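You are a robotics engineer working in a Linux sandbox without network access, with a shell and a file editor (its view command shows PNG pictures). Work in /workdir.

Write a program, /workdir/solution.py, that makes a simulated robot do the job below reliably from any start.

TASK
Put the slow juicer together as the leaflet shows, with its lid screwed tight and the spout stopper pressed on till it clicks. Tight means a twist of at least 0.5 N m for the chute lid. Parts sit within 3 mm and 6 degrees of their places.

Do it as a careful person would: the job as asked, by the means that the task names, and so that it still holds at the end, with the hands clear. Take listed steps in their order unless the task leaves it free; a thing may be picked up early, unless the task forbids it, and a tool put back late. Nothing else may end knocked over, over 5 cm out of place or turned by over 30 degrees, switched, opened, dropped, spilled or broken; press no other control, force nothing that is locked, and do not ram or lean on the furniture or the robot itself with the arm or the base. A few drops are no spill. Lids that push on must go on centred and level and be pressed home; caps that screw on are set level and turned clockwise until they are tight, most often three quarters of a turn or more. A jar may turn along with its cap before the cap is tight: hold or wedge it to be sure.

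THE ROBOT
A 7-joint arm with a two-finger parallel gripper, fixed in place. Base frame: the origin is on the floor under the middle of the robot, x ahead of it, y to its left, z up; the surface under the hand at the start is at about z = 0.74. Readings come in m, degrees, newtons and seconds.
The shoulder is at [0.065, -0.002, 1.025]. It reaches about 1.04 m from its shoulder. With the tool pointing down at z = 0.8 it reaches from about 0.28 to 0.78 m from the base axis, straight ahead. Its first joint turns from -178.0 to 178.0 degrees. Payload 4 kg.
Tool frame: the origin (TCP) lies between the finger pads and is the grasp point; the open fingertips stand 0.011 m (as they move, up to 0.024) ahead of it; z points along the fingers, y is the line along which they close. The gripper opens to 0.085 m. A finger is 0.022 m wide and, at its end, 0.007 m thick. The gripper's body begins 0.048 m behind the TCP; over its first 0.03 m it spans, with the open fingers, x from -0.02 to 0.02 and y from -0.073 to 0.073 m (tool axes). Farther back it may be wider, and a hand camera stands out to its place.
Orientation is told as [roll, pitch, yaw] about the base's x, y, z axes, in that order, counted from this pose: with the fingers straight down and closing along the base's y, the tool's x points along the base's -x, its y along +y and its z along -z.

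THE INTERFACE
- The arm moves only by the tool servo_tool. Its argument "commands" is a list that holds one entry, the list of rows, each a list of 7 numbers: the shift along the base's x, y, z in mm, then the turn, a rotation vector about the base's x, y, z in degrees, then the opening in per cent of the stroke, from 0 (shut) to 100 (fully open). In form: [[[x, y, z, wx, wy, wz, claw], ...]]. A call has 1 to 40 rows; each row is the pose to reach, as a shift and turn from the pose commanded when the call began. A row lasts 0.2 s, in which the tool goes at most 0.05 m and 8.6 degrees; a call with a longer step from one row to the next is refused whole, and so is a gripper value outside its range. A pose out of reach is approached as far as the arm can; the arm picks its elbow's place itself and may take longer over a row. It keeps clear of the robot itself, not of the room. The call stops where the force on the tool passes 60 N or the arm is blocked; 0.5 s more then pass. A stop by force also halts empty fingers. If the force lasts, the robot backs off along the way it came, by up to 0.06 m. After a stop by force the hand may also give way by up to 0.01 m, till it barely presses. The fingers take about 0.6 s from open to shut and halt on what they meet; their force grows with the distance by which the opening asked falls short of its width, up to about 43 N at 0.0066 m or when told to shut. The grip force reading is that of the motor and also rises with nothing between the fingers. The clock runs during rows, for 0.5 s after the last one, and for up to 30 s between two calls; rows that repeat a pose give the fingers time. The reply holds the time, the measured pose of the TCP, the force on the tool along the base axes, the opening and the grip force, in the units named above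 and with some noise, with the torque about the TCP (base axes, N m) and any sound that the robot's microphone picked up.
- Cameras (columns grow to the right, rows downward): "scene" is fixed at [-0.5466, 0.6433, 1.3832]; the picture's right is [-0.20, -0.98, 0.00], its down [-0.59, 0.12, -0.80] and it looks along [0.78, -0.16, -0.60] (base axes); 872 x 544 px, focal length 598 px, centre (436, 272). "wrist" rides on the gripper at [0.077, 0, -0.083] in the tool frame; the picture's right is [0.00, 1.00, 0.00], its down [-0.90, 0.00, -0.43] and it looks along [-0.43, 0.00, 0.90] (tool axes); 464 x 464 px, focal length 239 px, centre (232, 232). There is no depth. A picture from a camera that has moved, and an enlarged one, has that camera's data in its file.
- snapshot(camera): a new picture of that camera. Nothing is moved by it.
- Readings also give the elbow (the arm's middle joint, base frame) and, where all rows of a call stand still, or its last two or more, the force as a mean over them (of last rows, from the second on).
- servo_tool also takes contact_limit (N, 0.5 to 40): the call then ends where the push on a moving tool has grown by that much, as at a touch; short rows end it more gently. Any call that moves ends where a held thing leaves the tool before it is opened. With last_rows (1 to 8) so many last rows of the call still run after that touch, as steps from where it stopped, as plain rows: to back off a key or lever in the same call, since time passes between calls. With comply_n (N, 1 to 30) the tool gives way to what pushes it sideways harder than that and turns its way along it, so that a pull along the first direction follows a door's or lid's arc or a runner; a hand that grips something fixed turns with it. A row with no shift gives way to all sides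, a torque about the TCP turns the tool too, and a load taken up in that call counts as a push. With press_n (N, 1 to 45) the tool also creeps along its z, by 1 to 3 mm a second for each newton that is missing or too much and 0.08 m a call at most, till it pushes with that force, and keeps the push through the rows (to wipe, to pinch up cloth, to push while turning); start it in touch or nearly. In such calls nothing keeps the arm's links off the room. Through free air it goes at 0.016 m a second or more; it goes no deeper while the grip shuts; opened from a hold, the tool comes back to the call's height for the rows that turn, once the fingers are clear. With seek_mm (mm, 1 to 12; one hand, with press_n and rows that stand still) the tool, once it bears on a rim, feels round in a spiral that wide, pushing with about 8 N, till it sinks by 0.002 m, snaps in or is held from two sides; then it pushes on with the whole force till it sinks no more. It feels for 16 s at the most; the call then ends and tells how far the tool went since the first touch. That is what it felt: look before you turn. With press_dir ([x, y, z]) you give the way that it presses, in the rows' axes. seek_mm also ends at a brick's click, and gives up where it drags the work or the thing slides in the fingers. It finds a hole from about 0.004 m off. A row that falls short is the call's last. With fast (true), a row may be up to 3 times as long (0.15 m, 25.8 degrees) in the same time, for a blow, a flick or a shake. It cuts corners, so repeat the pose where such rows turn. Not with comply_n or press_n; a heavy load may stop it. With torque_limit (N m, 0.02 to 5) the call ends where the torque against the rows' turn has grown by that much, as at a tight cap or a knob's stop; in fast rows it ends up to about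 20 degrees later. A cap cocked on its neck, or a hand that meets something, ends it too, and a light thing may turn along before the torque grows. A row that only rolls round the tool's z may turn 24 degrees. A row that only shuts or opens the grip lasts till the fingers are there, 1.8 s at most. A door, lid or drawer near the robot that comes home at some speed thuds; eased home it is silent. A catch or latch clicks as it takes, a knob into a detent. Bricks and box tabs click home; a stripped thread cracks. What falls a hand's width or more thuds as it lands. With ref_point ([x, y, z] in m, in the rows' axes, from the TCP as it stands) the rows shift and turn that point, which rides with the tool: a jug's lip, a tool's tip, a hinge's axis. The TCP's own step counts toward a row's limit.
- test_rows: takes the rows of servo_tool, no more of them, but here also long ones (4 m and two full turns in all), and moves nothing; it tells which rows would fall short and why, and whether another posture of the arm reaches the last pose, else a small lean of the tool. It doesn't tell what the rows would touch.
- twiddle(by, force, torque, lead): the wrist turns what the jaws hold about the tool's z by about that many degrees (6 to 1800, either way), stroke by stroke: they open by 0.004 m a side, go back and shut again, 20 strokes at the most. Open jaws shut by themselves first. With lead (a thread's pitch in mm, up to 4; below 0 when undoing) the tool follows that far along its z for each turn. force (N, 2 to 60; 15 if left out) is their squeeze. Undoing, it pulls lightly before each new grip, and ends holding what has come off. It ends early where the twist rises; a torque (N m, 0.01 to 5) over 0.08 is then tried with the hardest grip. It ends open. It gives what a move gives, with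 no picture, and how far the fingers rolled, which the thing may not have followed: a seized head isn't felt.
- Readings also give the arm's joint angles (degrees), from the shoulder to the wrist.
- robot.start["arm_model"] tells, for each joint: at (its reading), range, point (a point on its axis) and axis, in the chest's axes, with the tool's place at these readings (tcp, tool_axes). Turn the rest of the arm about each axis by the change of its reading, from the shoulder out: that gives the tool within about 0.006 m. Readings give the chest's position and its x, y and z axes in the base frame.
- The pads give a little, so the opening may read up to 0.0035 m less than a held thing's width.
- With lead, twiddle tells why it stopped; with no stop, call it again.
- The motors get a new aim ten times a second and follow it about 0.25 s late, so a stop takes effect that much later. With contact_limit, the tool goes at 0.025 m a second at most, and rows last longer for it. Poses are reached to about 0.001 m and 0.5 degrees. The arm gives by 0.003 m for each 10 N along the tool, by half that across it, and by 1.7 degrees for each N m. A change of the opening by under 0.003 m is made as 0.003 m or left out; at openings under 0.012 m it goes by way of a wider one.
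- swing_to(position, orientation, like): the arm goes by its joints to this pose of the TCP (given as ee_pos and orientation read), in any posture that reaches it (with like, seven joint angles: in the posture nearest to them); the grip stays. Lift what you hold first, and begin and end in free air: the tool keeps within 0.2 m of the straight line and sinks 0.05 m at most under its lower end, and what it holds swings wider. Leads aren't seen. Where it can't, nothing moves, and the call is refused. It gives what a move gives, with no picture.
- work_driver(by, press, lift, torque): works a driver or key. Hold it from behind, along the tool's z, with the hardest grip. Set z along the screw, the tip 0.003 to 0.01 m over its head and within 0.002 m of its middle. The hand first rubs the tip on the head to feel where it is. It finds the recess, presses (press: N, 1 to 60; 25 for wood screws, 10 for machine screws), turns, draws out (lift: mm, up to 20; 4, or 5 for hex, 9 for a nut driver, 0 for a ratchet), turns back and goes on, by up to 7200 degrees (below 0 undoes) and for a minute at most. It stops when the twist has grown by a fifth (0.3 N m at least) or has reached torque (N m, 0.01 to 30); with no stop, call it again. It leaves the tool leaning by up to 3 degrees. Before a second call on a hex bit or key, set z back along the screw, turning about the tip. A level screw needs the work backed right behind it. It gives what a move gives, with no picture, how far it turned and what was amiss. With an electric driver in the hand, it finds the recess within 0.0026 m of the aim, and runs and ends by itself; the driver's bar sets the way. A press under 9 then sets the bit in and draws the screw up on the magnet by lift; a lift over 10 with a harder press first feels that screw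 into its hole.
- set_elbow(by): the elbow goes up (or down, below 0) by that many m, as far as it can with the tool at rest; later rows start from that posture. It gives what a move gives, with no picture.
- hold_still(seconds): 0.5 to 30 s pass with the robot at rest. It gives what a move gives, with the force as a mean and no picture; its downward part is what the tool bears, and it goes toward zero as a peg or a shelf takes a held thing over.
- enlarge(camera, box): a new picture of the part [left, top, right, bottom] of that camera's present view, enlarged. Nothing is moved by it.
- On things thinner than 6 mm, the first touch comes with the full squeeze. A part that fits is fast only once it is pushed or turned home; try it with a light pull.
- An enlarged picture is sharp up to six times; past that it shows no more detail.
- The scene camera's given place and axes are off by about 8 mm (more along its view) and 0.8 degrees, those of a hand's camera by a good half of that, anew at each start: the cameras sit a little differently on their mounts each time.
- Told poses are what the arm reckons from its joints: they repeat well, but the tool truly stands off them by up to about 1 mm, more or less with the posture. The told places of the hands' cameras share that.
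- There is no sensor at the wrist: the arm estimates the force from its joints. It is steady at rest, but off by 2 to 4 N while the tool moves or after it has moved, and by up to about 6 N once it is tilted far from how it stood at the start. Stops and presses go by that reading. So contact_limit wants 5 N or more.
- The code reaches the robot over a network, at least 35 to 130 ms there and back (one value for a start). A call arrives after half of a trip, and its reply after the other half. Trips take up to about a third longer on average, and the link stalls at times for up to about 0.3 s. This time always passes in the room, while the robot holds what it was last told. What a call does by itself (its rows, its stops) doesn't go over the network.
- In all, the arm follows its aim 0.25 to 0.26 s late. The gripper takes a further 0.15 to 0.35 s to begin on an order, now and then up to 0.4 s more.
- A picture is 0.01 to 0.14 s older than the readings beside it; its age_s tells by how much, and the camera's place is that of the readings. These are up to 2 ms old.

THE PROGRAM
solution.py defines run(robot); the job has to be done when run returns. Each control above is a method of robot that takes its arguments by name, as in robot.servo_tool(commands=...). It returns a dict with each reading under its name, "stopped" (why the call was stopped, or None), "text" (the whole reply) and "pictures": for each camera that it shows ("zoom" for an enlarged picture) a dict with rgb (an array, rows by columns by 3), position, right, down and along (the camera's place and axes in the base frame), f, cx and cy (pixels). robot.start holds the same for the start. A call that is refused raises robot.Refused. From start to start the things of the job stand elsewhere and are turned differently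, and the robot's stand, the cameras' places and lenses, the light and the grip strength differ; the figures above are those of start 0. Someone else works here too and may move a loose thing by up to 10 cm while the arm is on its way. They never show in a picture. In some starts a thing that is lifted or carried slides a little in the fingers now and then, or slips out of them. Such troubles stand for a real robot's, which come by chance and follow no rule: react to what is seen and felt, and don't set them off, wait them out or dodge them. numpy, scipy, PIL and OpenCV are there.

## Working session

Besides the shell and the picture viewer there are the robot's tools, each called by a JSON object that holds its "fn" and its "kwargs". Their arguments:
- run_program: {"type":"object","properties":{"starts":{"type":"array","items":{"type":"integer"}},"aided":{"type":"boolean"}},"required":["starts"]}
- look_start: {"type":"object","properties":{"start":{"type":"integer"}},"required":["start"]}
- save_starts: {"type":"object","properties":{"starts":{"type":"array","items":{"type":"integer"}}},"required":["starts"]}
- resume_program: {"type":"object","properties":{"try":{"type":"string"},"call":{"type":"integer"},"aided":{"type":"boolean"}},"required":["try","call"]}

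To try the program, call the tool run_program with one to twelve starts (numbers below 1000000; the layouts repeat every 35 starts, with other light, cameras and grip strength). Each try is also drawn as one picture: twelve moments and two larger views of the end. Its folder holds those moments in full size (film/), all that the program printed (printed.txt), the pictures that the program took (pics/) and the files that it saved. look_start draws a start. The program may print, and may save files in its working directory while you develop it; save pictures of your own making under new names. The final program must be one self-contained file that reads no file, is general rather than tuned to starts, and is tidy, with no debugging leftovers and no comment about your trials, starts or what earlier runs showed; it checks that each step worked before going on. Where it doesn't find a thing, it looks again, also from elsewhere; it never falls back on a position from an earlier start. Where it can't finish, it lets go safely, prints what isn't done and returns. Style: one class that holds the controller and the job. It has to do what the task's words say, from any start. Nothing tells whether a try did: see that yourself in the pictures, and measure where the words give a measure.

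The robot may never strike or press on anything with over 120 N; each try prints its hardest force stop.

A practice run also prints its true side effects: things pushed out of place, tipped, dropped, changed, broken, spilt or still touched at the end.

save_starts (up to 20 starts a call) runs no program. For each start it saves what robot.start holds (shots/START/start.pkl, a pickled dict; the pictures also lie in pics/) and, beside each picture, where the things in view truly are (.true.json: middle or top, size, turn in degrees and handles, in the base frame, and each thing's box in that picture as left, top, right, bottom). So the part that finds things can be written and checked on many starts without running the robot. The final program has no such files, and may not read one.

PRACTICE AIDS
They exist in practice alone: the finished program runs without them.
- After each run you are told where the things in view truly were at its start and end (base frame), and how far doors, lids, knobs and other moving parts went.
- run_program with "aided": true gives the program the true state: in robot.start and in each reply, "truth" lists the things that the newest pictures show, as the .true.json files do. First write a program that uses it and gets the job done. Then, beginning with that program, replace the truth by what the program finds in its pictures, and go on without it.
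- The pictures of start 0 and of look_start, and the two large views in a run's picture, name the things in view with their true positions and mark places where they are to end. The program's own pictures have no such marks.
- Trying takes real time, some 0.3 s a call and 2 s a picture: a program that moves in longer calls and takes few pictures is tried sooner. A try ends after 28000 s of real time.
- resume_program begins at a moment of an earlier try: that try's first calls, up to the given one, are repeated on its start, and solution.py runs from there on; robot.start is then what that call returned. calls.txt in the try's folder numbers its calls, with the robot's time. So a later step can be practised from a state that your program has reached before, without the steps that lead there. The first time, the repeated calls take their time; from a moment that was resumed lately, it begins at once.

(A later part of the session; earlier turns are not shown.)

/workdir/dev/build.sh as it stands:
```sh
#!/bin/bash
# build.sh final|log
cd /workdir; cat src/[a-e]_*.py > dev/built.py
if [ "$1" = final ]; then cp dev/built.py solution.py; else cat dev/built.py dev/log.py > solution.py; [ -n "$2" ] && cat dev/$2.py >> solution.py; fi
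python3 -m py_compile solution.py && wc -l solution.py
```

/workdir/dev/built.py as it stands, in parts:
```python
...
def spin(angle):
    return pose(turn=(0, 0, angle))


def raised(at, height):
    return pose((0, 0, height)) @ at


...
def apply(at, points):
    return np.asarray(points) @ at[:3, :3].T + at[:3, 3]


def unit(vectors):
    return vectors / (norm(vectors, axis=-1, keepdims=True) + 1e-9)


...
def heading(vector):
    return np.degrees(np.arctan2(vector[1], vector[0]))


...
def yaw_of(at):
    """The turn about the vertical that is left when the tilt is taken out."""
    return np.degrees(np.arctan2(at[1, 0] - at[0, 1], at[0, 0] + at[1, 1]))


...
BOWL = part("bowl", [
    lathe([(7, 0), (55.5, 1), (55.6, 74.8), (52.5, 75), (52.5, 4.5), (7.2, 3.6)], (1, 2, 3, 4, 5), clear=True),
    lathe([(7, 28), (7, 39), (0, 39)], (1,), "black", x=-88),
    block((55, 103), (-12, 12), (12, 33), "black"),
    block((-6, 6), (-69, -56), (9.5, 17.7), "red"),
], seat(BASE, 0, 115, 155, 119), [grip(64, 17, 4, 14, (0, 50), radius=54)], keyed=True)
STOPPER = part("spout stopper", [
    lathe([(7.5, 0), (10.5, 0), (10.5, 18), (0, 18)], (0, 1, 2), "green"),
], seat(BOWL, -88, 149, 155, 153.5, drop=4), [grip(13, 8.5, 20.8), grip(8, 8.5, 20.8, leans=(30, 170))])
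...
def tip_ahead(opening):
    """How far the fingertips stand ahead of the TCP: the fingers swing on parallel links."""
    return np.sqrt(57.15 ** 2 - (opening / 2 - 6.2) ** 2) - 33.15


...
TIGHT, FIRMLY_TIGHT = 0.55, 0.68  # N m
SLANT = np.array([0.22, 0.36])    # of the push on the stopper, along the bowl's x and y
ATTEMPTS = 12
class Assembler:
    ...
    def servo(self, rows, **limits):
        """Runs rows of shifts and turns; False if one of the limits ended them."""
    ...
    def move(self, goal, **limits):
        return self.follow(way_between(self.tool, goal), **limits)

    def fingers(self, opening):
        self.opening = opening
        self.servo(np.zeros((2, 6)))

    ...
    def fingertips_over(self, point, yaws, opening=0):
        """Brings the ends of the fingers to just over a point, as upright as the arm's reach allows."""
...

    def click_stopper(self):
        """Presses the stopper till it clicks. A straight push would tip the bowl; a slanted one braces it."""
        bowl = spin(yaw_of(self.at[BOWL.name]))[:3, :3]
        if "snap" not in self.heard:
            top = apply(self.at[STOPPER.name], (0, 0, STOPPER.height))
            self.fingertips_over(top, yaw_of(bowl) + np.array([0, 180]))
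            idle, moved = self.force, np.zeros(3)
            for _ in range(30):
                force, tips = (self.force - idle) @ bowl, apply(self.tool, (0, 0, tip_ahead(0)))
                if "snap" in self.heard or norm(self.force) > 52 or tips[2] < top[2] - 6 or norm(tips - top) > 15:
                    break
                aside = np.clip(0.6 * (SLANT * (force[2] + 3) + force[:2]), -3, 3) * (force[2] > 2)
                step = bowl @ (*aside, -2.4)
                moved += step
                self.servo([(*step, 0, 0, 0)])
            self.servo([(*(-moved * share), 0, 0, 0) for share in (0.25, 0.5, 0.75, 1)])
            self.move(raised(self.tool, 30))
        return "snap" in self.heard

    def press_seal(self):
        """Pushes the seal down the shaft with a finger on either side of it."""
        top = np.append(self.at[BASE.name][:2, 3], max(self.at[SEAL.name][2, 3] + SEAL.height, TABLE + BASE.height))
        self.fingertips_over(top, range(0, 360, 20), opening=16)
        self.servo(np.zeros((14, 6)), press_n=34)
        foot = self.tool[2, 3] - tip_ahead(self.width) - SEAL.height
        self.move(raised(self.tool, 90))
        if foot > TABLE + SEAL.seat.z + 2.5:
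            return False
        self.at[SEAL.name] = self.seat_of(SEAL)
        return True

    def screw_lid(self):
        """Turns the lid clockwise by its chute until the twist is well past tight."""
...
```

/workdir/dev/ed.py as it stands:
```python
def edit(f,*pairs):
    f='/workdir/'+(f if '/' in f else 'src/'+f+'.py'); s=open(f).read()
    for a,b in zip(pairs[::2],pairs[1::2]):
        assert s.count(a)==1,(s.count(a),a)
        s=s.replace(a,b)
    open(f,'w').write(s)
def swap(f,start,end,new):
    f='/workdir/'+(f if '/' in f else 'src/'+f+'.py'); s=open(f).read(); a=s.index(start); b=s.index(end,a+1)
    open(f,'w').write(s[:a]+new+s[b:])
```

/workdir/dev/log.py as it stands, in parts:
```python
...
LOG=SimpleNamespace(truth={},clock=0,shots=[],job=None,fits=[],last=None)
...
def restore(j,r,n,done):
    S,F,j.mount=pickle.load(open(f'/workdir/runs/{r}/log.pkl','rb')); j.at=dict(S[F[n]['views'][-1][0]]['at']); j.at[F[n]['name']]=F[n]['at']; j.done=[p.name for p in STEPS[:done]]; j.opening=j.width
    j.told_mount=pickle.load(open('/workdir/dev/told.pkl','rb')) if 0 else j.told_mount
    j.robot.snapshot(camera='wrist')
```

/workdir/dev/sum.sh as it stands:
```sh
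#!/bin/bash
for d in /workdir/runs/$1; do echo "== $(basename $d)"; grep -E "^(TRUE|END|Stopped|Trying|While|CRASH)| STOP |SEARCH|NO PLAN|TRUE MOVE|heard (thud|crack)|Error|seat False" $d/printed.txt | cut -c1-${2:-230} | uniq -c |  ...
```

```bash
cd /workdir && grep -v "^ *$" runs/028_start2/printed.txt | cut -c1-120
```

```text
     click [-87.8  -0.4  36.7] F [-0.9  0.4  2.6] [0, 0, 0]
         20.9 [0.89, 0.908] [0.401, 0.494, 0.817]
     click [-87.1   0.5  36.5] F [-2.6  0.1  5.6] [0, 1, 0]
         20.9 [0.89, 0.908] [0.401, 0.494, 0.817]
     click [-86.5   0.1  36.4] F [-3.7 -0.6  8.4] [0, 1, 0]
         20.9 [0.89, 0.908] [0.401, 0.494, 0.817]
     click [-86.4  -0.   36.4] F [-7.5  2.5  9.9] [0, 1, 0]
         20.9 [0.89, 0.909] [0.401, 0.494, 0.817]
     click [-86.    1.2  36.5] F [-8.5 -2.2 12.8] [0, 1, 0]
         20.9 [0.89, 0.908] [0.401, 0.494, 0.817]
     click [-86.    1.2  36.4] F [-12.4   1.5  13.9] [0, 2, 0]
         20.9 [0.89, 0.908] [0.401, 0.494, 0.817]
     click [-86.    1.2  36.3] F [-12.3  -1.9  18.7] [0, 1, 0]
         20.9 [0.89, 0.908] [0.401, 0.494, 0.817]
     click [-86.    1.2  36.2] F [-16.   -0.1  20.3] [0, 2, 0]
         20.9 [0.89, 0.908] [0.401, 0.494, 0.817]
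     click [-86.    1.2  36.1] F [-17.2   0.7  22.5] [0, 2, 0]
         20.9 [0.889, 0.908] [0.401, 0.494, 0.817]
     click [-86.    1.3  36. ] F [-18.7  -0.3  25.2] [0, 2, 0]
         20.9 [0.889, 0.908] [0.401, 0.494, 0.817]
     click [-86.2   1.3  35.5] F [-21.  -0.  27.] [0, 2, 0]
         20.9 [0.889, 0.908] [0.401, 0.494, 0.817]
     click [-85.9   1.1  34.9] F [-22.6  -1.5  29.5] [0, 2, 0]
         20.9 [0.889, 0.908] [0.401, 0.494, 0.817]
     click [-85.9   1.2  34.9] F [-25.6   1.   30.6] [0, 2, 0]
         20.9 [0.889, 0.908] [0.401, 0.494, 0.817]
     click [-85.9   1.2  34.8] F [-25.4  -2.5  35.1] [0, 2, 0]
         20.9 [0.889, 0.908] [0.401, 0.494, 0.817]
   STOP stopped in row 1: the arm was blocked (hand on something outside); the commanded pose is now the measured one 25
CRASH Traceback (most recent call last):
  File "solution.py", line 1255, in run
    try: (job or Dev.run)(j)
         ~~~~~~~~~~~~~~~~^^^
  File "solution.py", line 1281, in job
    click_stopper()
    ~~~~~~~~~~~~~^^
  File "solution.py", line 1280, in click_stopper
    self.servo([(*step, 0, 0, 0)]); print('        ',j.width,LOG.truth['spout stopper']['foot_top_z'],LOG.truth['juicer 
    ~~~~~~~~~~^^^^^^^^^^^^^^^^^^^^
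  File "solution.py", line 1238, in servo
    r=super().servo(rows,**k); who=traceback.extract_stack(limit=2)[0].name
  File "solution.py", line 698, in servo
    raise InterruptedError(stop)
InterruptedError: stopped in row 1: the arm was blocked (hand on something outside); the commanded pose is now the measu
TRUE cup 1.4/0/0 cup 1.2/0/0 siev 0.0/0/0 bowl 0.7/0/0 stop 1.7/1/2 seal 368.6/-116/0 cage 395.1/-116/0 bask 292.1/-116/
END 250.0 0 1
```

```bash
cd /workdir && cat > dev/x3.py <<'E'
_run=run
def job(j):
    restore(j,'026_start2',48,4); j.current='bowl'; self=j
    bowl = spin(yaw_of(self.at[BOWL.name]))[:3, :3]
    def tell(t): print(t,apply(inv(j.at['bowl'])@j.tool,(0,0,tip_ahead(j.width))),j.force@bowl,[(LOG.truth[k]['yaw'],LOG.truth[k]['tilt']) for k in('juicer bowl','spout stopper','juicer base')],apply(inv(j.at['bowl']),1e3*np.array(LOG.truth['spout stopper']['centre'])))
    top = apply(self.at[STOPPER.name], (0, 0, 18)); way=bowl@unit(np.array([.5,.86,0]))
    self.fingertips_over(top-(0,0,17), heading(way) + np.array([90, -90]),opening=33); tell('at')
    self.fingers(0); tell('shut')
    self.servo([(*(way*i),0,0,0) for i in (3,6,9)],contact_limit=6); tell('pushed')
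    t=self.tool; self.move(t); tell('relaxed')
    self.fingers(33); tell('open'); top[:2]=t[:2,3]; self.move(raised(self.tool,30))
    self.fingertips_over(top+bowl[:,0], yaw_of(bowl) + np.array([0, 180])); tell('over')
    idle, moved = self.force, np.zeros(3)
    def click_stopper():
        nonlocal moved
        for _ in range(24):
            force, tips = (self.force - idle) @ bowl, apply(self.tool, (0, 0, tip_ahead(0)))
            if "snap" in self.heard or norm(self.force) > 42 or tips[2] < top[2] - 6: break
            aside = np.clip(0.7 * (np.array([.22,.38]) * (force[2] + 3) + force[:2]), 0, 3)*(force[2]>1.5)
            step = bowl @ (*aside, -2.2)
            moved += step
            self.servo([(*step, 0, 0, 0)])
    click_stopper()
    self.servo([(*(-moved * share), 0, 0, 0) for share in (0.25, 0.5, 0.75, 1)]); tell('end')
    self.move(raised(self.tool, 40))
def run(robot): _run(robot,job)
E
dev/build.sh log x3
```

```text
1289 solution.py
```

{"fn": "resume_program", "kwargs": {"try": "026_start2", "call": 163, "aided": true}}

```text
start 2: the program ran to its end; ended at 259 s after 29 calls; force stops 0; side effects: none; picture: runs/029_start2/film.png
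truly, at the start (base frame, m): juicer base middle [0.401, 0.494, 0.817], turned -48.0 degrees; juice cup middle [0.041, 0.715, 0.786], turned -36.0 degrees; pulp cup middle [-0.018, 0.638, 0.786], turned -36.0 degrees; foam sieve middle [0.111, 0.536, 0.756], turned -36.0 degrees; juicer bowl middle [0.166, 0.752, 0.781], turned -36.0 degrees; shaft seal middle [0.045, 0.585, 0.75], turned -36.0 degrees; wiper cage middle [0.645, 0.183, 0.773], turned -37.0 degrees; strainer basket middle [0.497, 0.219, 0.777], turned -37.0 degrees; pressing auger middle [0.513, 0.116, 0.774], turned -37.0 degrees; feed hopper middle [0.162, 0.618, 0.764], turned -36.0 degrees; fruit pusher middle [0.592, 0.079, 0.792], turned -37.0 degrees; spout stopper middle [0.073, 0.636, 0.753], turned -36.0 degrees; chute lid middle [0.588, 0.32, 0.784], turned -37.0 degrees
truly, at the end (base frame, m): juicer base middle [0.401, 0.494, 0.817], turned -48.0 degrees; juice cup middle [0.329, 0.576, 0.792], turned -24.0 degrees; pulp cup middle [0.474, 0.416, 0.792], turned -34.0 degrees; foam sieve middle [0.329, 0.575, 0.831], turned -25.0 degrees; juicer bowl middle [0.397, 0.491, 0.893], turned -50.0 degrees; shaft seal middle [0.045, 0.585, 0.75], turned -36.0 degrees; wiper cage middle [0.645, 0.183, 0.773], turned -37.0 degrees; strainer basket middle [0.497, 0.219, 0.777], turned -37.0 degrees; pressing auger middle [0.513, 0.116, 0.774], turned -37.0 degrees; feed hopper middle [0.162, 0.618, 0.764], turned -36.0 degrees; fruit pusher middle [0.592, 0.079, 0.792], turned -37.0 degrees; spout stopper middle [0.347, 0.562, 0.898], turned -43.0 degrees; chute lid middle [0.588, 0.32, 0.784], turned -37.0 degrees; juicer bowl tray middle [0.114, 0.68, 0.748], turned -36.0 degrees; juicer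 leaflet middle [0.635, 0.725, 0.873], turned -57.0 degrees
```

```bash
cd /workdir && grep -v "^ *$" runs/029_start2/printed.txt | cut -c1-120; grep " STOP" runs/028_start2/printed.txt
```

```text
at [-87.8  -0.5  36.1] [-0.4 -1.  -0.3] [(-48.0, 0), (-44.0, 0), (-48.0, 0)] [-88.8  -0.6  43.6]
shut [-87.8  -0.5  35.6] [-0.5 -1.  -0.4] [(-48.0, 0), (-44.0, 1), (-48.0, 0)] [-88.8  -0.6  43.6]
   TRUE MOVE spout stopper [5. 2. 0.] 1 0.0
pushed [-85.9   4.5  35.7] [-2.9 -6.2  0.8] [(-50.0, 0), (-44.0, 1), (-48.0, 0)] [-86.9   4.4  43.6]
relaxed [-85.9   4.5  35.7] [-2.9 -6.1  0.8] [(-50.0, 0), (-44.0, 1), (-48.0, 0)] [-86.9   4.4  43.6]
open [-86.    4.3  36.5] [ 0.1 -0.6 -0.1] [(-50.0, 0), (-44.0, 0), (-48.0, 0)] [-86.9   4.4  43.6]
over [-85.2   4.5  55. ] [0.3 0.3 1.3] [(-50.0, 0), (-44.0, 0), (-48.0, 0)] [-86.9   4.4  43.6]
     click [-85.    4.5  52.9] F [ 0.2 -0.2  0.9] [0, 0, 0]
     click [-84.9   4.5  52.5] F [ 0.8 -0.2  3.3] [0, 0, 0]
     click [-85.4   4.5  52.2] F [ 0.1 -1.6  5.9] [1, 0, 0]
     click [-85.5   4.7  52.1] F [-1.2 -3.1  9. ] [1, 1, 0]
     click [-85.6   4.9  52. ] F [-0.8 -4.  11.6] [1, 1, 0]
     click [-85.6   5.   51.9] F [-2.4 -5.1 14. ] [1, 1, 0]
     click [-85.5   5.1  51.9] F [-2.1 -6.  16.6] [1, 1, 0]
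     click [-85.5   5.6  51.7] F [-3.4 -9.2 18.9] [1, 2, 0]
     click [-85.5   5.5  51.6] F [-3.6 -8.8 21. ] [1, 2, 0]
     click [-85.5   5.7  51.4] F [-4.4 -9.5 23.7] [1, 3, 0]
     click [-85.6   5.9  51. ] F [ -4.  -10.2  26.2] [1, 3, 0]
   heard snap 256.9
     click [-85.8   5.2  50.2] F [-7.3 -9.9 27.6] [1, 3, 0]
end [-85.5   3.9  55.7] [-0.6  0.  -1.7] [(-50.0, 0), (-43.0, 0), (-48.0, 0)] [-86.9   4.4  42.6]
TRUE cup 1.3/0/0 cup 1.2/0/0 siev 1.0/0/0 bowl 0.2/0/0 stop 1.5/0/0 seal 368.6/-116/0 cage 395.6/-116/0 bask 292.1/-116/
END 259.1 0 1
   STOP stopped in row 1: the arm was blocked (hand on something outside); the commanded pose is now the measured one 250.0 [345.2 558.2 914.7] [72.5, 48.1, 24.0, 59.8, -20.6, 72.8, -7.0]
```

```bash
cd /workdir && PYTHONPATH=dev python3 - <<'E'
from ed import *
swap('e_job','    def click_stopper','    def press_seal','''    def click_stopper(self):
        """Presses the stopper till it clicks.

        A straight push would tip the bowl. So its tab is first turned against the base's fork,
        and the push is slanted to keep it wedged there.
        """
        if "snap" in self.heard:
            return True
        bowl = spin(yaw_of(self.at[BOWL.name]))[:3, :3]
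        foot, way = self.at[STOPPER.name][:3, 3], unit(bowl[:, :2] @ SLANT)
        self.fingertips_over(foot + (0, 0, 2), heading(way) + np.array([90, -90]), STOPPER.grips[0].release)
        self.fingers(0)
        before = self.tool
        self.servo([(*(way * shift), 0, 0, 0) for shift in (3, 6, 9, 12)], contact_limit=6)
        self.fingers(STOPPER.grips[0].release)
        top = foot + np.append((self.tool - before)[:2, 3], STOPPER.height)
        self.move(raised(self.tool, 30))
        self.fingertips_over(top + bowl[:, 0], yaw_of(bowl) + np.array([0, 180]))
        idle, moved = self.force, np.zeros(3)
        for _ in range(24):
            force, tips = (self.force - idle) @ bowl, apply(self.tool, (0, 0, tip_ahead(0)))
            if "snap" in self.heard or norm(self.force) > 52 or tips[2] < top[2] - 6:
                break
            aside = np.clip(0.7 * (SLANT * (force[2] + 3) + force[:2]), 0, 3) * (force[2] > 1.5)
            step = bowl @ (*aside, -2.2)
            moved += step
            self.servo([(*step, 0, 0, 0)])
        self.servo([(*(-moved * share), 0, 0, 0) for share in (0.25, 0.5, 0.75, 1)])
        self.move(raised(self.tool, 30))
        return "snap" in self.heard

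''')
edit('e_job','[0.22, 0.36]','[0.24, 0.38]')
E
dev/build.sh log; cat > dev/click.sh <<'E'
#!/bin/bash
for d in /workdir/runs/$1; do echo "== $(basename $d)"; awk '/  click /{a[n++]=$0;next} /snap/{s=" SNAP";next} /TRUE MOVE/{next} {if(n){print n, a[n-2] s; n=0; s=""}}' $d/printed.txt | head -4; done
E
chmod +x dev/click.sh
```

```text
1275 solution.py
```

{"fn": "run_program", "kwargs": {"starts": [0,3,7,8,10,11,12,13,14,15,17,18], "aided": true}}

```text
start 0: the program ran to its end; ended at 721 s after 417 calls; force stops 0; side effects: none; picture: runs/030_start0/film.png
truly, at the start (base frame, m): juicer base middle [0.235, 0.514, 0.817], turned 27.0 degrees; juice cup middle [-0.053, 0.732, 0.786], turned -44.0 degrees; pulp cup middle [-0.122, 0.664, 0.786], turned -44.0 degrees; foam sieve middle [-0.009, 0.545, 0.756], turned -44.0 degrees; juicer bowl middle [0.075, 0.751, 0.781], turned -44.0 degrees; shaft seal middle [-0.068, 0.602, 0.75], turned -44.0 degrees; wiper cage middle [0.523, 0.226, 0.773], turned -61.0 degrees; strainer basket middle [0.403, 0.319, 0.777], turned -61.0 degrees; pressing auger middle [0.375, 0.218, 0.774], turned -61.0 degrees; feed hopper middle [0.053, 0.618, 0.764], turned -44.0 degrees; fruit pusher middle [0.432, 0.153, 0.792], turned -61.0 degrees; spout stopper middle [-0.033, 0.649, 0.753], turned -44.0 degrees; chute lid middle [0.526, 0.375, 0.784], turned -61.0 degrees
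truly, at the end (base frame, m): juicer base middle [0.236, 0.514, 0.817], turned 27.0 degrees; juice cup middle [0.14, 0.465, 0.792], turned -77.0 degrees; pulp cup middle [0.331, 0.565, 0.792], turned -98.0 degrees; foam sieve middle [0.141, 0.467, 0.831], turned -68.0 degrees; juicer bowl middle [0.216, 0.485, 0.915], turned 8.0 degrees; shaft seal middle [-0.068, 0.602, 0.75], turned -44.0 degrees; wiper cage middle [0.523, 0.226, 0.773], turned -61.0 degrees; strainer basket middle [0.403, 0.319, 0.777], turned -61.0 degrees; pressing auger middle [0.375, 0.218, 0.774], turned -61.0 degrees; feed hopper middle [-0.05, 0.663, 0.764], turned -63.0 degrees; fruit pusher middle [0.432, 0.153, 0.792], turned -61.0 degrees; spout stopper middle [0.138, 0.477, 0.877], turned -142.0 degrees; chute lid middle [0.526, 0.375, 0.784], turned -61.0 degrees; juicer bowl tray middle [0.015, 0.687, 0.748], turned -44.0 degrees; juicer tray middle [0.476, 0.28, 0.748], turned -61.0 degrees

start 3: the program ran to its end; ended at 572 s after 382 calls; force stops 0; side effects: none; picture: runs/030_start3/film.png
truly, at the start (base frame, m): juicer base middle [0.334, 0.519, 0.817], turned -151.0 degrees; juice cup middle [0.018, 0.749, 0.786], turned -51.0 degrees; pulp cup middle [-0.059, 0.69, 0.786], turned -51.0 degrees; foam sieve middle [0.039, 0.559, 0.756], turned -51.0 degrees; juicer bowl middle [0.147, 0.753, 0.781], turned -51.0 degrees; shaft seal middle [-0.013, 0.623, 0.75], turned -51.0 degrees; wiper cage middle [0.602, 0.227, 0.773], turned -53.0 degrees; strainer basket middle [0.47, 0.303, 0.777], turned -53.0 degrees; pressing auger middle [0.457, 0.199, 0.774], turned -53.0 degrees; feed hopper middle [0.109, 0.624, 0.764], turned -51.0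 degrees; fruit pusher middle [0.522, 0.142, 0.792], turned -53.0 degrees; spout stopper middle [0.028, 0.665, 0.753], turned -51.0 degrees; chute lid middle [0.586, 0.374, 0.784], turned -53.0 degrees; juicer tray middle [0.548, 0.274, 0.748], turned -53.0 degrees
truly, at the end (base frame, m): juicer base middle [0.334, 0.519, 0.817], turned -151.0 degrees; juice cup middle [0.429, 0.569, 0.792], turned -92.0 degrees; pulp cup middle [0.24, 0.467, 0.792], turned -93.0 degrees; foam sieve middle [0.428, 0.569, 0.831], turned -92.0 degrees; juicer bowl middle [0.331, 0.524, 0.893], turned -153.0 degrees; wiper cage middle [0.334, 0.518, 0.889], turned -9.0 degrees; strainer basket middle [0.335, 0.518, 0.893], turned -49.0 degrees; pressing auger middle [0.334, 0.517, 0.902], turned -15.0 degrees; feed hopper middle [0.333, 0.517, 1.006], turned -73.0 degrees; fruit pusher middle [0.333, 0.517, 0.994], turned 0.0 degrees; spout stopper middle [0.412, 0.558, 0.898], turned -86.0 degrees; chute lid middle [0.333, 0.518, 0.96], turned -170.0 degrees

start 7: the program ran to its end; ended at 571 s after 375 calls; force stops 0; side effects: none; picture: runs/030_start7/film.png
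truly, at the start (base frame, m): juicer base middle [0.294, 0.55, 0.817], turned -126.0 degrees; juice cup middle [0.019, 0.761, 0.786], turned -46.0 degrees; pulp cup middle [-0.052, 0.696, 0.786], turned -46.0 degrees; foam sieve middle [0.057, 0.573, 0.756], turned -46.0 degrees; juicer bowl middle [0.148, 0.776, 0.781], turned -46.0 degrees; shaft seal middle [0.0, 0.632, 0.75], turned -46.0 degrees; wiper cage middle [0.582, 0.215, 0.773], turned -64.0 degrees; strainer basket middle [0.467, 0.315, 0.777], turned -64.0 degrees; pressing auger middle [0.434, 0.216, 0.774], turned -64.0 degrees; feed hopper middle [0.121, 0.644, 0.764], turned -46.0 degrees; fruit pusher middle [0.487, 0.147, 0.792], turned -64.0 degrees; spout stopper middle [0.036, 0.678, 0.753], turned -46.0 degrees; chute lid middle [0.593, 0.363, 0.784], turned -64.0 degrees; juicer tray middle [0.538, 0.272, 0.748], turned -64.0 degrees
truly, at the end (base frame, m): juicer base middle [0.294, 0.55, 0.817], turned -126.0 degrees; juice cup middle [0.36, 0.635, 0.792], turned -73.0 degrees; pulp cup middle [0.232, 0.461, 0.792], turned -72.0 degrees; foam sieve middle [0.36, 0.636, 0.831], turned -69.0 degrees; juicer bowl middle [0.29, 0.552, 0.893], turned -128.0 degrees; wiper cage middle [0.295, 0.548, 0.889], turned -71.0 degrees; strainer basket middle [0.296, 0.549, 0.893], turned -74.0 degrees; pressing auger middle [0.295, 0.548, 0.902], turned -20.0 degrees; feed hopper middle [0.294, 0.547, 1.006], turned -62.0 degrees; fruit pusher middle [0.294, 0.547, 0.994], turned -7.0 degrees; spout stopper middle [0.349, 0.616, 0.898], turned -91.0 degrees; chute lid middle [0.295, 0.547, 0.96], turned -169.0 degrees

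start 8: the program ran to its end; ended at 735 s after 456 calls; force stops 0; side effects: none; picture: runs/030_start8/film.png
truly, at the start (base frame, m): juicer base middle [0.276, 0.465, 0.817], turned 49.0 degrees; juice cup middle [-0.06, 0.752, 0.786], turned -40.0 degrees; pulp cup middle [-0.124, 0.678, 0.786], turned -40.0 degrees; foam sieve middle [-0.001, 0.569, 0.756], turned -40.0 degrees; juicer bowl middle [0.066, 0.781, 0.781], turned -40.0 degrees; shaft seal middle [-0.064, 0.621, 0.75], turned -40.0 degrees; wiper cage middle [0.56, 0.186, 0.773], turned -40.0 degrees; strainer basket middle [0.414, 0.231, 0.777], turned -40.0 degrees; pressing auger middle [0.424, 0.127, 0.774], turned -40.0 degrees; feed hopper middle [0.055, 0.647, 0.764], turned -40.0 degrees; fruit pusher middle [0.5, 0.086, 0.792], turned -40.0 degrees; spout stopper middle [-0.033, 0.671, 0.753], turned -40.0 degrees; chute lid middle [0.511, 0.326, 0.784], turned -40.0 degrees; juicer tray middle [0.497, 0.22, 0.748], turned -40.0 degrees
truly, at the end (base frame, m): juicer base middle [0.277, 0.465, 0.817], turned 49.0 degrees; juice cup middle [0.204, 0.385, 0.792], turned -70.0 degrees; pulp cup middle [0.346, 0.549, 0.792], turned -80.0 degrees; foam sieve middle [0.205, 0.386, 0.831], turned -63.0 degrees; juicer bowl middle [0.279, 0.463, 0.893], turned 47.0 degrees; wiper cage middle [0.274, 0.469, 0.889], turned 19.0 degrees; strainer basket middle [0.274, 0.468, 0.893], turned 19.0 degrees; pressing auger middle [0.274, 0.467, 0.902], turned 15.0 degrees; feed hopper middle [0.275, 0.468, 1.006], turned -61.0 degrees; fruit pusher middle [0.275, 0.468, 0.994], turned 9.0 degrees; spout stopper middle [0.215, 0.404, 0.898], turned -80.0 degrees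; chute lid middle [0.275, 0.468, 0.96], turned -151.0 degrees

start 10: the program ran to its end; ended at 573 s after 371 calls; force stops 0; side effects: none; picture: runs/030_start10/film.png
truly, at the start (base frame, m): juicer base middle [0.415, 0.373, 0.817], turned -139.0 degrees; juice cup middle [0.103, 0.674, 0.786], turned -47.0 degrees; pulp cup middle [0.031, 0.61, 0.786], turned -47.0 degrees; foam sieve middle [0.138, 0.486, 0.756], turned -47.0 degrees; juicer bowl middle [0.232, 0.687, 0.781], turned -47.0 degrees; shaft seal middle [0.082, 0.546, 0.75], turned -47.0 degrees; wiper cage middle [0.667, 0.133, 0.773], turned -55.0 degrees; strainer basket middle [0.538, 0.215, 0.777], turned -55.0 degrees; pressing auger middle [0.52, 0.111, 0.774], turned -55.0 degrees; feed hopper middle [0.204, 0.556, 0.764], turned -47.0 degrees; fruit pusher middle [0.583, 0.052, 0.792], turned -55.0 degrees; spout stopper middle [0.119, 0.591, 0.753], turned -47.0 degrees; chute lid middle [0.656, 0.281, 0.784], turned -55.0 degrees; juicer tray middle [0.615, 0.182, 0.748], turned -55.0 degrees
truly, at the end (base frame, m): juicer base middle [0.415, 0.373, 0.817], turned -139.0 degrees; juice cup middle [0.498, 0.442, 0.792], turned -86.0 degrees; pulp cup middle [0.334, 0.301, 0.792], turned -96.0 degrees; foam sieve middle [0.499, 0.443, 0.831], turned -79.0 degrees; juicer bowl middle [0.411, 0.377, 0.893], turned -141.0 degrees; wiper cage middle [0.415, 0.37, 0.889], turned -38.0 degrees; strainer basket middle [0.416, 0.371, 0.893], turned -104.0 degrees; pressing auger middle [0.415, 0.371, 0.902], turned -25.0 degrees; feed hopper middle [0.414, 0.372, 1.006], turned -76.0 degrees; fruit pusher middle [0.415, 0.372, 0.994], turned -11.0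 degrees; spout stopper middle [0.483, 0.427, 0.898], turned -103.0 degrees; chute lid middle [0.415, 0.371, 0.96], turned -176.0 degrees

start 11: the program ran to its end; ended at 628 s after 418 calls; force stops 0; side effects: none; picture: runs/030_start11/film.png
truly, at the start (base frame, m): juicer base middle [0.277, 0.535, 0.817], turned -177.0 degrees; juice cup middle [-0.011, 0.795, 0.786], turned -45.0 degrees; pulp cup middle [-0.081, 0.728, 0.786], turned -45.0 degrees; foam sieve middle [0.031, 0.608, 0.756], turned -45.0 degrees; juicer bowl middle [0.118, 0.813, 0.781], turned -45.0 degrees; shaft seal middle [-0.027, 0.666, 0.75], turned -45.0 degrees; wiper cage middle [0.571, 0.272, 0.773], turned -43.0 degrees; strainer basket middle [0.428, 0.324, 0.777], turned -43.0 degrees; pressing auger middle [0.433, 0.219, 0.774], turned -43.0 degrees; feed hopper middle [0.094, 0.681, 0.764], turned -45.0 degrees; fruit pusher middle [0.508, 0.174, 0.792], turned -43.0 degrees; spout stopper middle [0.008, 0.713, 0.753], turned -45.0 degrees; chute lid middle [0.529, 0.414, 0.784], turned -43.0 degrees; juicer tray middle [0.51, 0.309, 0.748], turned -43.0 degrees
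truly, at the end (base frame, m): juicer base middle [0.277, 0.535, 0.817], turned -177.0 degrees; pulp cup middle [0.17, 0.529, 0.792], turned -102.0 degrees; foam sieve middle [0.384, 0.539, 0.831], turned -95.0 degrees; juicer bowl middle [0.277, 0.539, 0.893], turned -179.0 degrees; wiper cage middle [0.276, 0.534, 0.889], turned -1.0 degrees; strainer basket middle [0.276, 0.535, 0.893], turned 21.0 degrees; pressing auger middle [0.278, 0.533, 0.902], turned 0.0 degrees; feed hopper middle [0.275, 0.532, 1.006], turned -52.0 degrees; fruit pusher middle [0.276, 0.533, 0.994], turned 6.0 degrees; chute lid middle [0.276, 0.533, 0.96], turned -161.0 degrees

start 12: the program ran to its end; ended at 683 s after 435 calls; force stops 0; side effects: none; picture: runs/030_start12/film.png
truly, at the start (base frame, m): juicer base middle [0.349, 0.521, 0.817], turned -51.0 degrees; juice cup middle [0.05, 0.784, 0.786], turned -48.0 degrees; pulp cup middle [-0.024, 0.721, 0.786], turned -48.0 degrees; foam sieve middle [0.08, 0.594, 0.756], turned -48.0 degrees; juicer bowl middle [0.179, 0.793, 0.781], turned -48.0 degrees; shaft seal middle [0.026, 0.655, 0.75], turned -48.0 degrees; wiper cage middle [0.624, 0.241, 0.773], turned -47.0 degrees; strainer basket middle [0.485, 0.304, 0.777], turned -47.0 degrees; pressing auger middle [0.482, 0.199, 0.774], turned -47.0 degrees; feed hopper middle [0.148, 0.663, 0.764], turned -48.0 degrees; fruit pusher middle [0.553, 0.149, 0.792], turned -47.0 degrees; spout stopper middle [0.064, 0.7, 0.753], turned -48.0 degrees; chute lid middle [0.593, 0.386, 0.784], turned -47.0 degrees; juicer tray middle [0.566, 0.283, 0.748], turned -47.0 degrees
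truly, at the end (base frame, m): juicer base middle [0.349, 0.521, 0.817], turned -51.0 degrees; juice cup middle [0.282, 0.606, 0.792], turned -28.0 degrees; pulp cup middle [0.419, 0.44, 0.792], turned -49.0 degrees; foam sieve middle [0.281, 0.606, 0.831], turned -40.0 degrees; juicer bowl middle [0.345, 0.519, 0.893], turned -53.0 degrees; wiper cage middle [0.351, 0.523, 0.889], turned 11.0 degrees; strainer basket middle [0.351, 0.524, 0.893], turned 1.0 degrees; pressing auger middle [0.35, 0.522, 0.902], turned -8.0 degrees; feed hopper middle [0.351, 0.521, 1.006], turned -58.0 degrees; fruit pusher middle [0.352, 0.522, 0.994], turned -17.0 degrees; spout stopper middle [0.298, 0.592, 0.898], turned -46.0 degrees; chute lid middle [0.351, 0.522, 0.96], turned -162.0 degrees

start 13: the program ran to its end; ended at 661 s after 428 calls; force stops 0; side effects: none; picture: runs/030_start13/film.png
truly, at the start (base frame, m): juicer base middle [0.344, 0.522, 0.817], turned -11.0 degrees; juice cup middle [0.037, 0.786, 0.786], turned -46.0 degrees; pulp cup middle [-0.034, 0.72, 0.786], turned -46.0 degrees; foam sieve middle [0.076, 0.598, 0.756], turned -46.0 degrees; juicer bowl middle [0.166, 0.802, 0.781], turned -46.0 degrees; shaft seal middle [0.019, 0.657, 0.75], turned -46.0 degrees; wiper cage middle [0.624, 0.238, 0.773], turned -49.0 degrees; strainer basket middle [0.487, 0.304, 0.777], turned -49.0 degrees; pressing auger middle [0.481, 0.199, 0.774], turned -49.0 degrees; feed hopper middle [0.14, 0.67, 0.764], turned -46.0 degrees; fruit pusher middle [0.55, 0.147, 0.792], turned -49.0 degrees; spout stopper middle [0.055, 0.703, 0.753], turned -46.0 degrees; chute lid middle [0.596, 0.383, 0.784], turned -49.0 degrees
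truly, at the end (base frame, m): juicer base middle [0.344, 0.522, 0.817], turned -11.0 degrees; juice cup middle [0.238, 0.546, 0.792], turned -107.0 degrees; pulp cup middle [0.45, 0.505, 0.792], turned -126.0 degrees; foam sieve middle [0.238, 0.546, 0.831], turned -109.0 degrees; juicer bowl middle [0.343, 0.518, 0.893], turned -13.0 degrees; wiper cage middle [0.346, 0.524, 0.889], turned -9.0 degrees; strainer basket middle [0.345, 0.524, 0.893], turned 21.0 degrees; pressing auger middle [0.344, 0.523, 0.902], turned -20.0 degrees; feed hopper middle [0.345, 0.525, 1.006], turned -66.0 degrees; fruit pusher middle [0.549, 0.147, 0.792], turned -49.0 degrees; spout stopper middle [0.26, 0.544, 0.898], turned -147.0 degrees; chute lid middle [0.345, 0.524, 0.96], turned -161.0 degrees

start 14: the program ran to its end; ended at 570 s after 370 calls; force stops 0; side effects: none; picture: runs/030_start14/film.png
truly, at the start (base frame, m): juicer base middle [0.337, 0.443, 0.817], turned 54.0 degrees; juice cup middle [0.055, 0.71, 0.786], turned -51.0 degrees; pulp cup middle [-0.022, 0.65, 0.786], turned -51.0 degrees; foam sieve middle [0.077, 0.519, 0.756], turned -51.0 degrees; juicer bowl middle [0.185, 0.714, 0.781], turned -51.0 degrees; shaft seal middle [0.026, 0.582, 0.75], turned -51.0 degrees; wiper cage middle [0.629, 0.168, 0.773], turned -44.0 degrees; strainer basket middle [0.487, 0.223, 0.777], turned -44.0 degrees; pressing auger middle [0.49, 0.118, 0.774], turned -44.0 degrees; feed hopper middle [0.147, 0.585, 0.764], turned -51.0 degrees; fruit pusher middle [0.563, 0.072, 0.792], turned -44.0 degrees; spout stopper middle [0.066, 0.625, 0.753], turned -51.0 degrees; chute lid middle [0.59, 0.311, 0.784], turned -44.0 degrees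; juicer tray middle [0.569, 0.206, 0.748], turned -44.0 degrees; juicer leaflet middle [0.581, 0.637, 0.873], turned -50.0 degrees
truly, at the end (base frame, m): juicer base middle [0.337, 0.443, 0.817], turned 54.0 degrees; juice cup middle [0.27, 0.358, 0.792], turned -82.0 degrees; pulp cup middle [0.401, 0.532, 0.792], turned -88.0 degrees; foam sieve middle [0.27, 0.358, 0.831], turned -68.0 degrees; juicer bowl middle [0.34, 0.441, 0.893], turned 52.0 degrees; wiper cage middle [0.336, 0.445, 0.889], turned 14.0 degrees; strainer basket middle [0.337, 0.444, 0.893], turned -1.0 degrees; pressing auger middle [0.335, 0.444, 0.902], turned -1.0 degrees; feed hopper middle [0.335, 0.446, 1.006], turned -78.0 degrees; fruit pusher middle [0.335, 0.446, 0.994], turned 10.0 degrees; spout stopper middle [0.281, 0.377, 0.898], turned -98.0 degrees; chute lid middle [0.335, 0.446, 0.96], turned -159.0 degrees; juicer leaflet middle [0.581, 0.637, 0.873], turned -50.0 degrees

start 15: the program ran to its end; ended at 416 s after 278 calls; force stops 0; side effects: juicer bowl is still touched; picture: runs/030_start15/film.png
truly, at the start (base frame, m): juicer base middle [0.446, 0.034, 0.817], turned 167.0 degrees; juice cup middle [0.436, 0.434, 0.786], turned -84.0 degrees; pulp cup middle [0.34, 0.425, 0.786], turned -84.0 degrees; foam sieve middle [0.351, 0.262, 0.756], turned -84.0 degrees; juicer bowl middle [0.547, 0.367, 0.781], turned -84.0 degrees; shaft seal middle [0.342, 0.343, 0.75], turned -84.0 degrees; wiper cage middle [0.477, -0.373, 0.773], turned -81.0 degrees; strainer basket middle [0.395, -0.245, 0.777], turned -81.0 degrees; pressing auger middle [0.335, -0.33, 0.774], turned -81.0 degrees; feed hopper middle [0.446, 0.279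, 0.764], turned -84.0 degrees; fruit pusher middle [0.367, -0.412, 0.792], turned -81.0 degrees; spout stopper middle [0.399, 0.357, 0.753], turned -84.0 degrees; chute lid middle [0.531, -0.235, 0.784], turned -81.0 degrees; juicer leaflet middle [0.839, -0.003, 0.873], turned -97.0 degrees
truly, at the end (base frame, m): juicer base middle [0.446, 0.034, 0.817], turned 167.0 degrees; juice cup middle [0.55, 0.009, 0.792], turned -138.0 degrees; pulp cup middle [0.328, 0.045, 0.783], turned -75.0 degrees; foam sieve middle [0.549, 0.011, 0.831], turned -111.0 degrees; juicer bowl middle [0.215, 0.025, 0.767], turned 114.0 degrees; shaft seal middle [0.342, 0.343, 0.75], turned -84.0 degrees; wiper cage middle [0.477, -0.373, 0.773], turned -81.0 degrees; strainer basket middle [0.395, -0.245, 0.777], turned -81.0 degrees; pressing auger middle [0.335, -0.33, 0.774], turned -81.0 degrees; feed hopper middle [0.446, 0.279, 0.764], turned -84.0 degrees; fruit pusher middle [0.367, -0.412, 0.792], turned -81.0 degrees; spout stopper middle [0.549, 0.012, 0.833], turned -82.0 degrees; chute lid middle [0.531, -0.235, 0.784], turned -81.0 degrees; juicer leaflet middle [0.839, -0.003, 0.873], turned -97.0 degrees; juicer bowl tray middle [0.46, 0.356, 0.748], turned -84.0 degrees; juicer tray middle [0.451, -0.307, 0.748], turned -81.0 degrees

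start 17: the program ran to its end; ended at 519 s after 342 calls; force stops 0; side effects: none; picture: runs/030_start17/film.png
truly, at the start (base frame, m): juicer base middle [0.321, 0.569, 0.817], turned 15.0 degrees; juice cup middle [0.038, 0.817, 0.786], turned -47.0 degrees; pulp cup middle [-0.035, 0.753, 0.786], turned -47.0 degrees; foam sieve middle [0.072, 0.628, 0.756], turned -47.0 degrees; juicer bowl middle [0.167, 0.829, 0.781], turned -47.0 degrees; shaft seal middle [0.016, 0.689, 0.75], turned -47.0 degrees; wiper cage middle [0.579, 0.288, 0.773], turned -45.0 degrees; strainer basket middle [0.438, 0.345, 0.777], turned -45.0 degrees; pressing auger middle [0.439, 0.241, 0.774], turned -45.0 degrees; feed hopper middle [0.138, 0.698, 0.764], turned -47.0 degrees; fruit pusher middle [0.512, 0.193, 0.792], turned -45.0 degrees; spout stopper middle [0.054, 0.734, 0.753], turned -47.0 degrees; chute lid middle [0.542, 0.432, 0.784], turned -45.0 degrees
truly, at the end (base frame, m): juicer base middle [0.321, 0.569, 0.817], turned 15.0 degrees; juice cup middle [0.217, 0.544, 0.792], turned -92.0 degrees; pulp cup middle [0.425, 0.6, 0.792], turned -102.0 degrees; foam sieve middle [0.218, 0.545, 0.831], turned -91.0 degrees; juicer bowl middle [0.322, 0.565, 0.893], turned 13.0 degrees; shaft seal middle [0.32, 0.572, 0.866], turned -71.0 degrees; wiper cage middle [0.32, 0.573, 0.889], turned -20.0 degrees; strainer basket middle [0.32, 0.573, 0.893], turned -18.0 degrees; pressing auger middle [0.439, 0.241, 0.774], turned -45.0 degrees; feed hopper middle [0.138, 0.698, 0.764], turned -47.0 degrees; fruit pusher middle [0.512, 0.193, 0.792], turned -45.0 degrees; spout stopper middle [0.236, 0.552, 0.898], turned -128.0 degrees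; chute lid middle [0.542, 0.432, 0.784], turned -45.0 degrees

start 18: the program ran to its end; ended at 655 s after 402 calls; force stops 0; side effects: none; picture: runs/030_start18/film.png
truly, at the start (base frame, m): juicer base middle [0.295, 0.532, 0.817], turned -107.0 degrees; juice cup middle [-0.024, 0.777, 0.786], turned -43.0 degrees; pulp cup middle [-0.091, 0.707, 0.786], turned -43.0 degrees; foam sieve middle [0.025, 0.591, 0.756], turned -43.0 degrees; juicer bowl middle [0.104, 0.799, 0.781], turned -43.0 degrees; shaft seal middle [-0.035, 0.647, 0.75], turned -43.0 degrees; wiper cage middle [0.543, 0.239, 0.773], turned -47.0 degrees; strainer basket middle [0.404, 0.301, 0.777], turned -47.0 degrees; pressing auger middle [0.401, 0.197, 0.774], turned -47.0 degrees; feed hopper middle [0.085, 0.667, 0.764], turned -43.0 degrees; fruit pusher middle [0.472, 0.147, 0.792], turned -47.0 degrees; spout stopper middle [-0.001, 0.695, 0.753], turned -43.0 degrees; chute lid middle [0.511, 0.384, 0.784], turned -47.0 degrees; juicer tray middle [0.484, 0.281, 0.748], turned -47.0 degrees
truly, at the end (base frame, m): juicer base middle [0.295, 0.532, 0.817], turned -107.0 degrees; juice cup middle [0.327, 0.637, 0.792], turned -69.0 degrees; pulp cup middle [0.266, 0.429, 0.792], turned -79.0 degrees; foam sieve middle [0.328, 0.637, 0.831], turned -41.0 degrees; juicer bowl middle [0.291, 0.534, 0.893], turned -108.0 degrees; wiper cage middle [0.297, 0.532, 0.889], turned -26.0 degrees; strainer basket middle [0.298, 0.533, 0.893], turned -65.0 degrees; pressing auger middle [0.297, 0.533, 0.902], turned -14.0 degrees; feed hopper middle [0.297, 0.53, 1.006], turned -60.0 degrees; fruit pusher middle [0.297, 0.531, 0.994], turned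 -3.0 degrees; spout stopper middle [0.325, 0.614, 0.898], turned -87.0 degrees; chute lid middle [0.297, 0.531, 0.96], turned -154.0 degrees
```

```bash
cd /workdir; dev/sum.sh '030_*' 200 12; dev/click.sh '030_*'
```

```text
== 030_start0
   TRUE MOVE juicer bowl [0. 1. 8.] 4 1.0
   TRUE MOVE juicer bowl [-7.  9. 32.] 6 10.0
   TRUE MOVE juicer bowl [-1. -5.  2.] 19 -2.0
Trying again: the spout stopper is not to be made out in the fingers.
   TRUE MOVE juicer bowl [ 8. -2. -2.] 10 -8.0
   TRUE MOVE juicer bowl [ 18.  30. -13.] 40 -5.0
  SEARCH spout stopper [156.1 480.4 903.7] 270.7
   TRUE MOVE juicer bowl [-3.  3. 12.] 40 4.0
   TRUE MOVE juicer bowl [-13. -30. -19.] 6 7.0
   TRUE MOVE juicer bowl [ -2.  -3. -10.] 1 -2.0
   TRUE MOVE juicer bowl [ 1.  1. -9.] 1 0.0
   TRUE MOVE juicer base [ 2. -5. -3.] 0 0.0
== 030_start10
TRUE cup 0.4/0/0 cup 0.9/0/0 siev 1.4/0/0 bowl 0.9/0/0 stop 0.8/0/0 seal 0.6/0/0 cage 1.6/0/0 bask 0.6/0/0 auge 1.4/0/0 lid 0.7/0/0 hopp 1.4/0/0 push 1.0/0/1 | OK
END 571.4 167 93
== 030_start11
Trying again: the base has moved.
TRUE cup 0.3/0/0 cup 1.8/0/0 siev 1.0/0/0 bowl 1.0/0/0 stop 1.2/0/0 seal 1.0/0/0 cage 2.3/0/0 bask 2.3/0/0 auge 0.9/0/0 lid 1.5/0/0 hopp 1.4/0/0 push 1.4/0/1 | OK
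END 626.5 189 100
== 030_start12
Trying again: the base has moved.
Trying again: the bowl is not to be made out in the fingers.
TRUE cup 0.6/0/0 cup 1.7/0/0 siev 1.0/0/0 bowl 1.0/0/0 stop 1.5/0/0 seal 0.9/0/0 cage 0.5/0/0 bask 1.8/0/0 auge 0.6/0/0 lid 1.3/0/0 hopp 1.0/0/0 push 1.4/-1/1 | OK
END 681.2 196 109
== 030_start13
      2 Trying again: the base has moved.
Stopped: the base is nowhere to be seen. Not fitted: pusher
TRUE cup 1.5/0/0 cup 1.7/0/0 siev 0.0/0/0 bowl 0.9/0/0 stop 1.3/0/0 seal 1.1/0/0 cage 1.6/0/0 bask 0.6/0/0 auge 1.0/0/0 lid 0.9/0/0 hopp 1.0/0/0 push 429.5/-202/0 | BAD pusher
END 660.6 195 101
== 030_start14
TRUE cup 2.2/0/0 cup 2.2/0/0 siev 0.0/0/0 bowl 1.4/0/0 stop 1.2/0/0 seal 0.9/0/0 cage 1.5/0/0 bask 1.6/0/0 auge 0.4/0/0 lid 0.9/0/0 hopp 0.0/0/0 push 0.0/0/1 | OK
END 568.1 166 92
== 030_start15
   TRUE MOVE juicer bowl [-3.  0. -7.] 0 1.0
   TRUE MOVE juicer bowl [ 1.  0. 10.] 3 0.0
   TRUE MOVE juicer bowl [ 6. 13. 29.] 5 -6.0
   TRUE MOVE juicer bowl [-6. -4. 10.] 35 -7.0
   TRUE MOVE juicer bowl [-5.  1.  0.] 30 4.0
   TRUE MOVE juicer bowl [ 5. -6.  3.] 34 -3.0
   TRUE MOVE juicer bowl [-3.  4. -1.] 28 4.0
   TRUE MOVE juicer bowl [ 6. -8.  3.] 32 -2.0
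   TRUE MOVE juicer bowl [-5.  5. -2.] 25 7.0
Trying again: the spout stopper does not go in.
   TRUE MOVE pulp cup [-18.  -8.  -8.] 85 55.0
   TRUE MOVE juicer bowl [-236.  -23. -161.] 24 -34.0
== 030_start17
      2 Trying again: the base has moved.
Stopped: row 1 steps farther than a row can; nothing moved. Not fitted: auger, chute lid, hopper, pusher
TRUE cup 1.3/0/0 cup 1.1/0/0 siev 1.4/0/0 bowl 0.9/0/0 stop 1.3/0/0 seal 1.2/0/0 cage 1.3/0/0 bask 2.1/0/0 auge 350.6/-128/0 lid 262.0/-176/0 hopp 483.7/-242/0 push 628.4/-202/0 | BAD auger chute lid 
END 519.0 162 85
== 030_start18
Trying again: the juice cup has moved.
  SEARCH juice cup [-23.9 777.5 744.5] 54.0
TRUE cup 2.7/0/0 cup 1.1/0/0 siev 1.0/0/0 bowl 0.9/0/0 stop 1.5/0/0 seal 1.2/0/0 cage 0.7/0/0 bask 1.9/0/0 auge 1.6/0/0 lid 1.1/0/0 hopp 1.0/0/0 push 1.0/0/1 | OK
END 653.5 183 123
== 030_start3
   TRUE MOVE juicer bowl [11.  3. 14.] 20 -5.0
   TRUE MOVE juicer bowl [-13.  -2. -16.] 0 5.0
TRUE cup 0.7/0/0 cup 2.2/0/0 siev 1.0/0/0 bowl 0.9/0/0 stop 0.7/0/0 seal 0.7/0/0 cage 0.3/0/0 bask 0.7/0/0 auge 1.0/0/0 lid 1.2/0/0 hopp 1.0/0/0 push 0.0/0/0 | OK
END 570.8 169 112
== 030_start7
TRUE cup 1.5/0/0 cup 0.5/0/0 siev 1.0/0/0 bowl 1.1/0/0 stop 1.2/0/0 seal 0.4/0/0 cage 0.6/0/0 bask 0.4/0/0 auge 1.0/0/0 lid 0.9/0/0 hopp 1.0/0/0 push 0.0/0/0 | OK
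END 568.7 168 93
== 030_start8
Trying again: the base has moved.
   STOP stopped in row 4: the held thing left the tool; the commanded pose is now the measured one 464.0 [424.4 126.7 950.6] [32.2, 16.5, 16.8, 106.3, -5.5, 57.8, 5.5]
Trying again: the auger slipped.
  SEARCH auger [424.3 127.1 876.3] 476.7
  plan auger cost 58.3 z34 lean 100 tool 59/50 roll -80/62 seat False tilt 50 0.4s
Trying again: the arm fell short.
  plan auger cost 59.2 z34 lean 110 tool 50/60 roll 99/-77 seat False tilt 50 0.5s
Trying again: the auger has moved.
TRUE cup 0.7/0/0 cup 1.2/0/0 siev 1.4/0/0 bowl 2.2/0/0 stop 1.3/0/0 seal 0.8/0/0 cage 1.2/0/0 bask 2.3/0/0 auge 1.6/0/0 lid 1.1/0/0 hopp 0.0/0/0 push 0.0/0/1 | OK
END 733.0 208 126
== 030_start0
11      click [-84.1   6.   51.6] F [-7.3 -9.6 29.2] [1, 4, 0] SNAP
16      click [-84.9  17.6  53.1] F [-14.2 -19.3  52.2] [4, 5, 4]
== 030_start10
8      click [-84.7   4.7  51.5] F [-2.4 -2.4  9.9] [1, 3, 0] SNAP
== 030_start11
12      click [-84.8   4.6  52. ] F [-5.9 -7.3 20.6] [0, 3, 0] SNAP
== 030_start12
11      click [-83.6   8.7  49. ] F [-7.9 -5.  18.6] [2, 4, 0] SNAP
== 030_start13
8      click [-83.1   6.4  51.5] F [-5.2 -9.3 15.4] [0, 4, 0] SNAP
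== 030_start14
7      click [-85.2   4.4  51.4] F [-5.  -3.6 17.1] [1, 2, 0] SNAP
== 030_start15
9      click [-85.6   6.8  46.2] F [-3.9 -2.8 10.3] [9, 2, 0]
8      click [-85.1   6.5  51.2] F [-3.7 -5.6 14.7] [0, 3, 0] SNAP
== 030_start17
8      click [-85.8   2.   51.9] F [-5.4 -5.9 17.8] [0, 1, 0] SNAP
== 030_start18
8      click [-84.9   6.1  51.5] F [-3.3 -4.2 10.2] [1, 2, 0] SNAP
== 030_start3
13      click [-88.   13.2  41.6] F [-5.5 -1.1  8.9] [20, 18, 0] SNAP
== 030_start7
11      click [-86.    6.2  51. ] F [-5.1 -7.2 18.8] [1, 4, 0] SNAP
== 030_start8
8      click [-85.2   3.9  50.4] F [-7.5 -5.8 16.6] [2, 2, 0] SNAP
```

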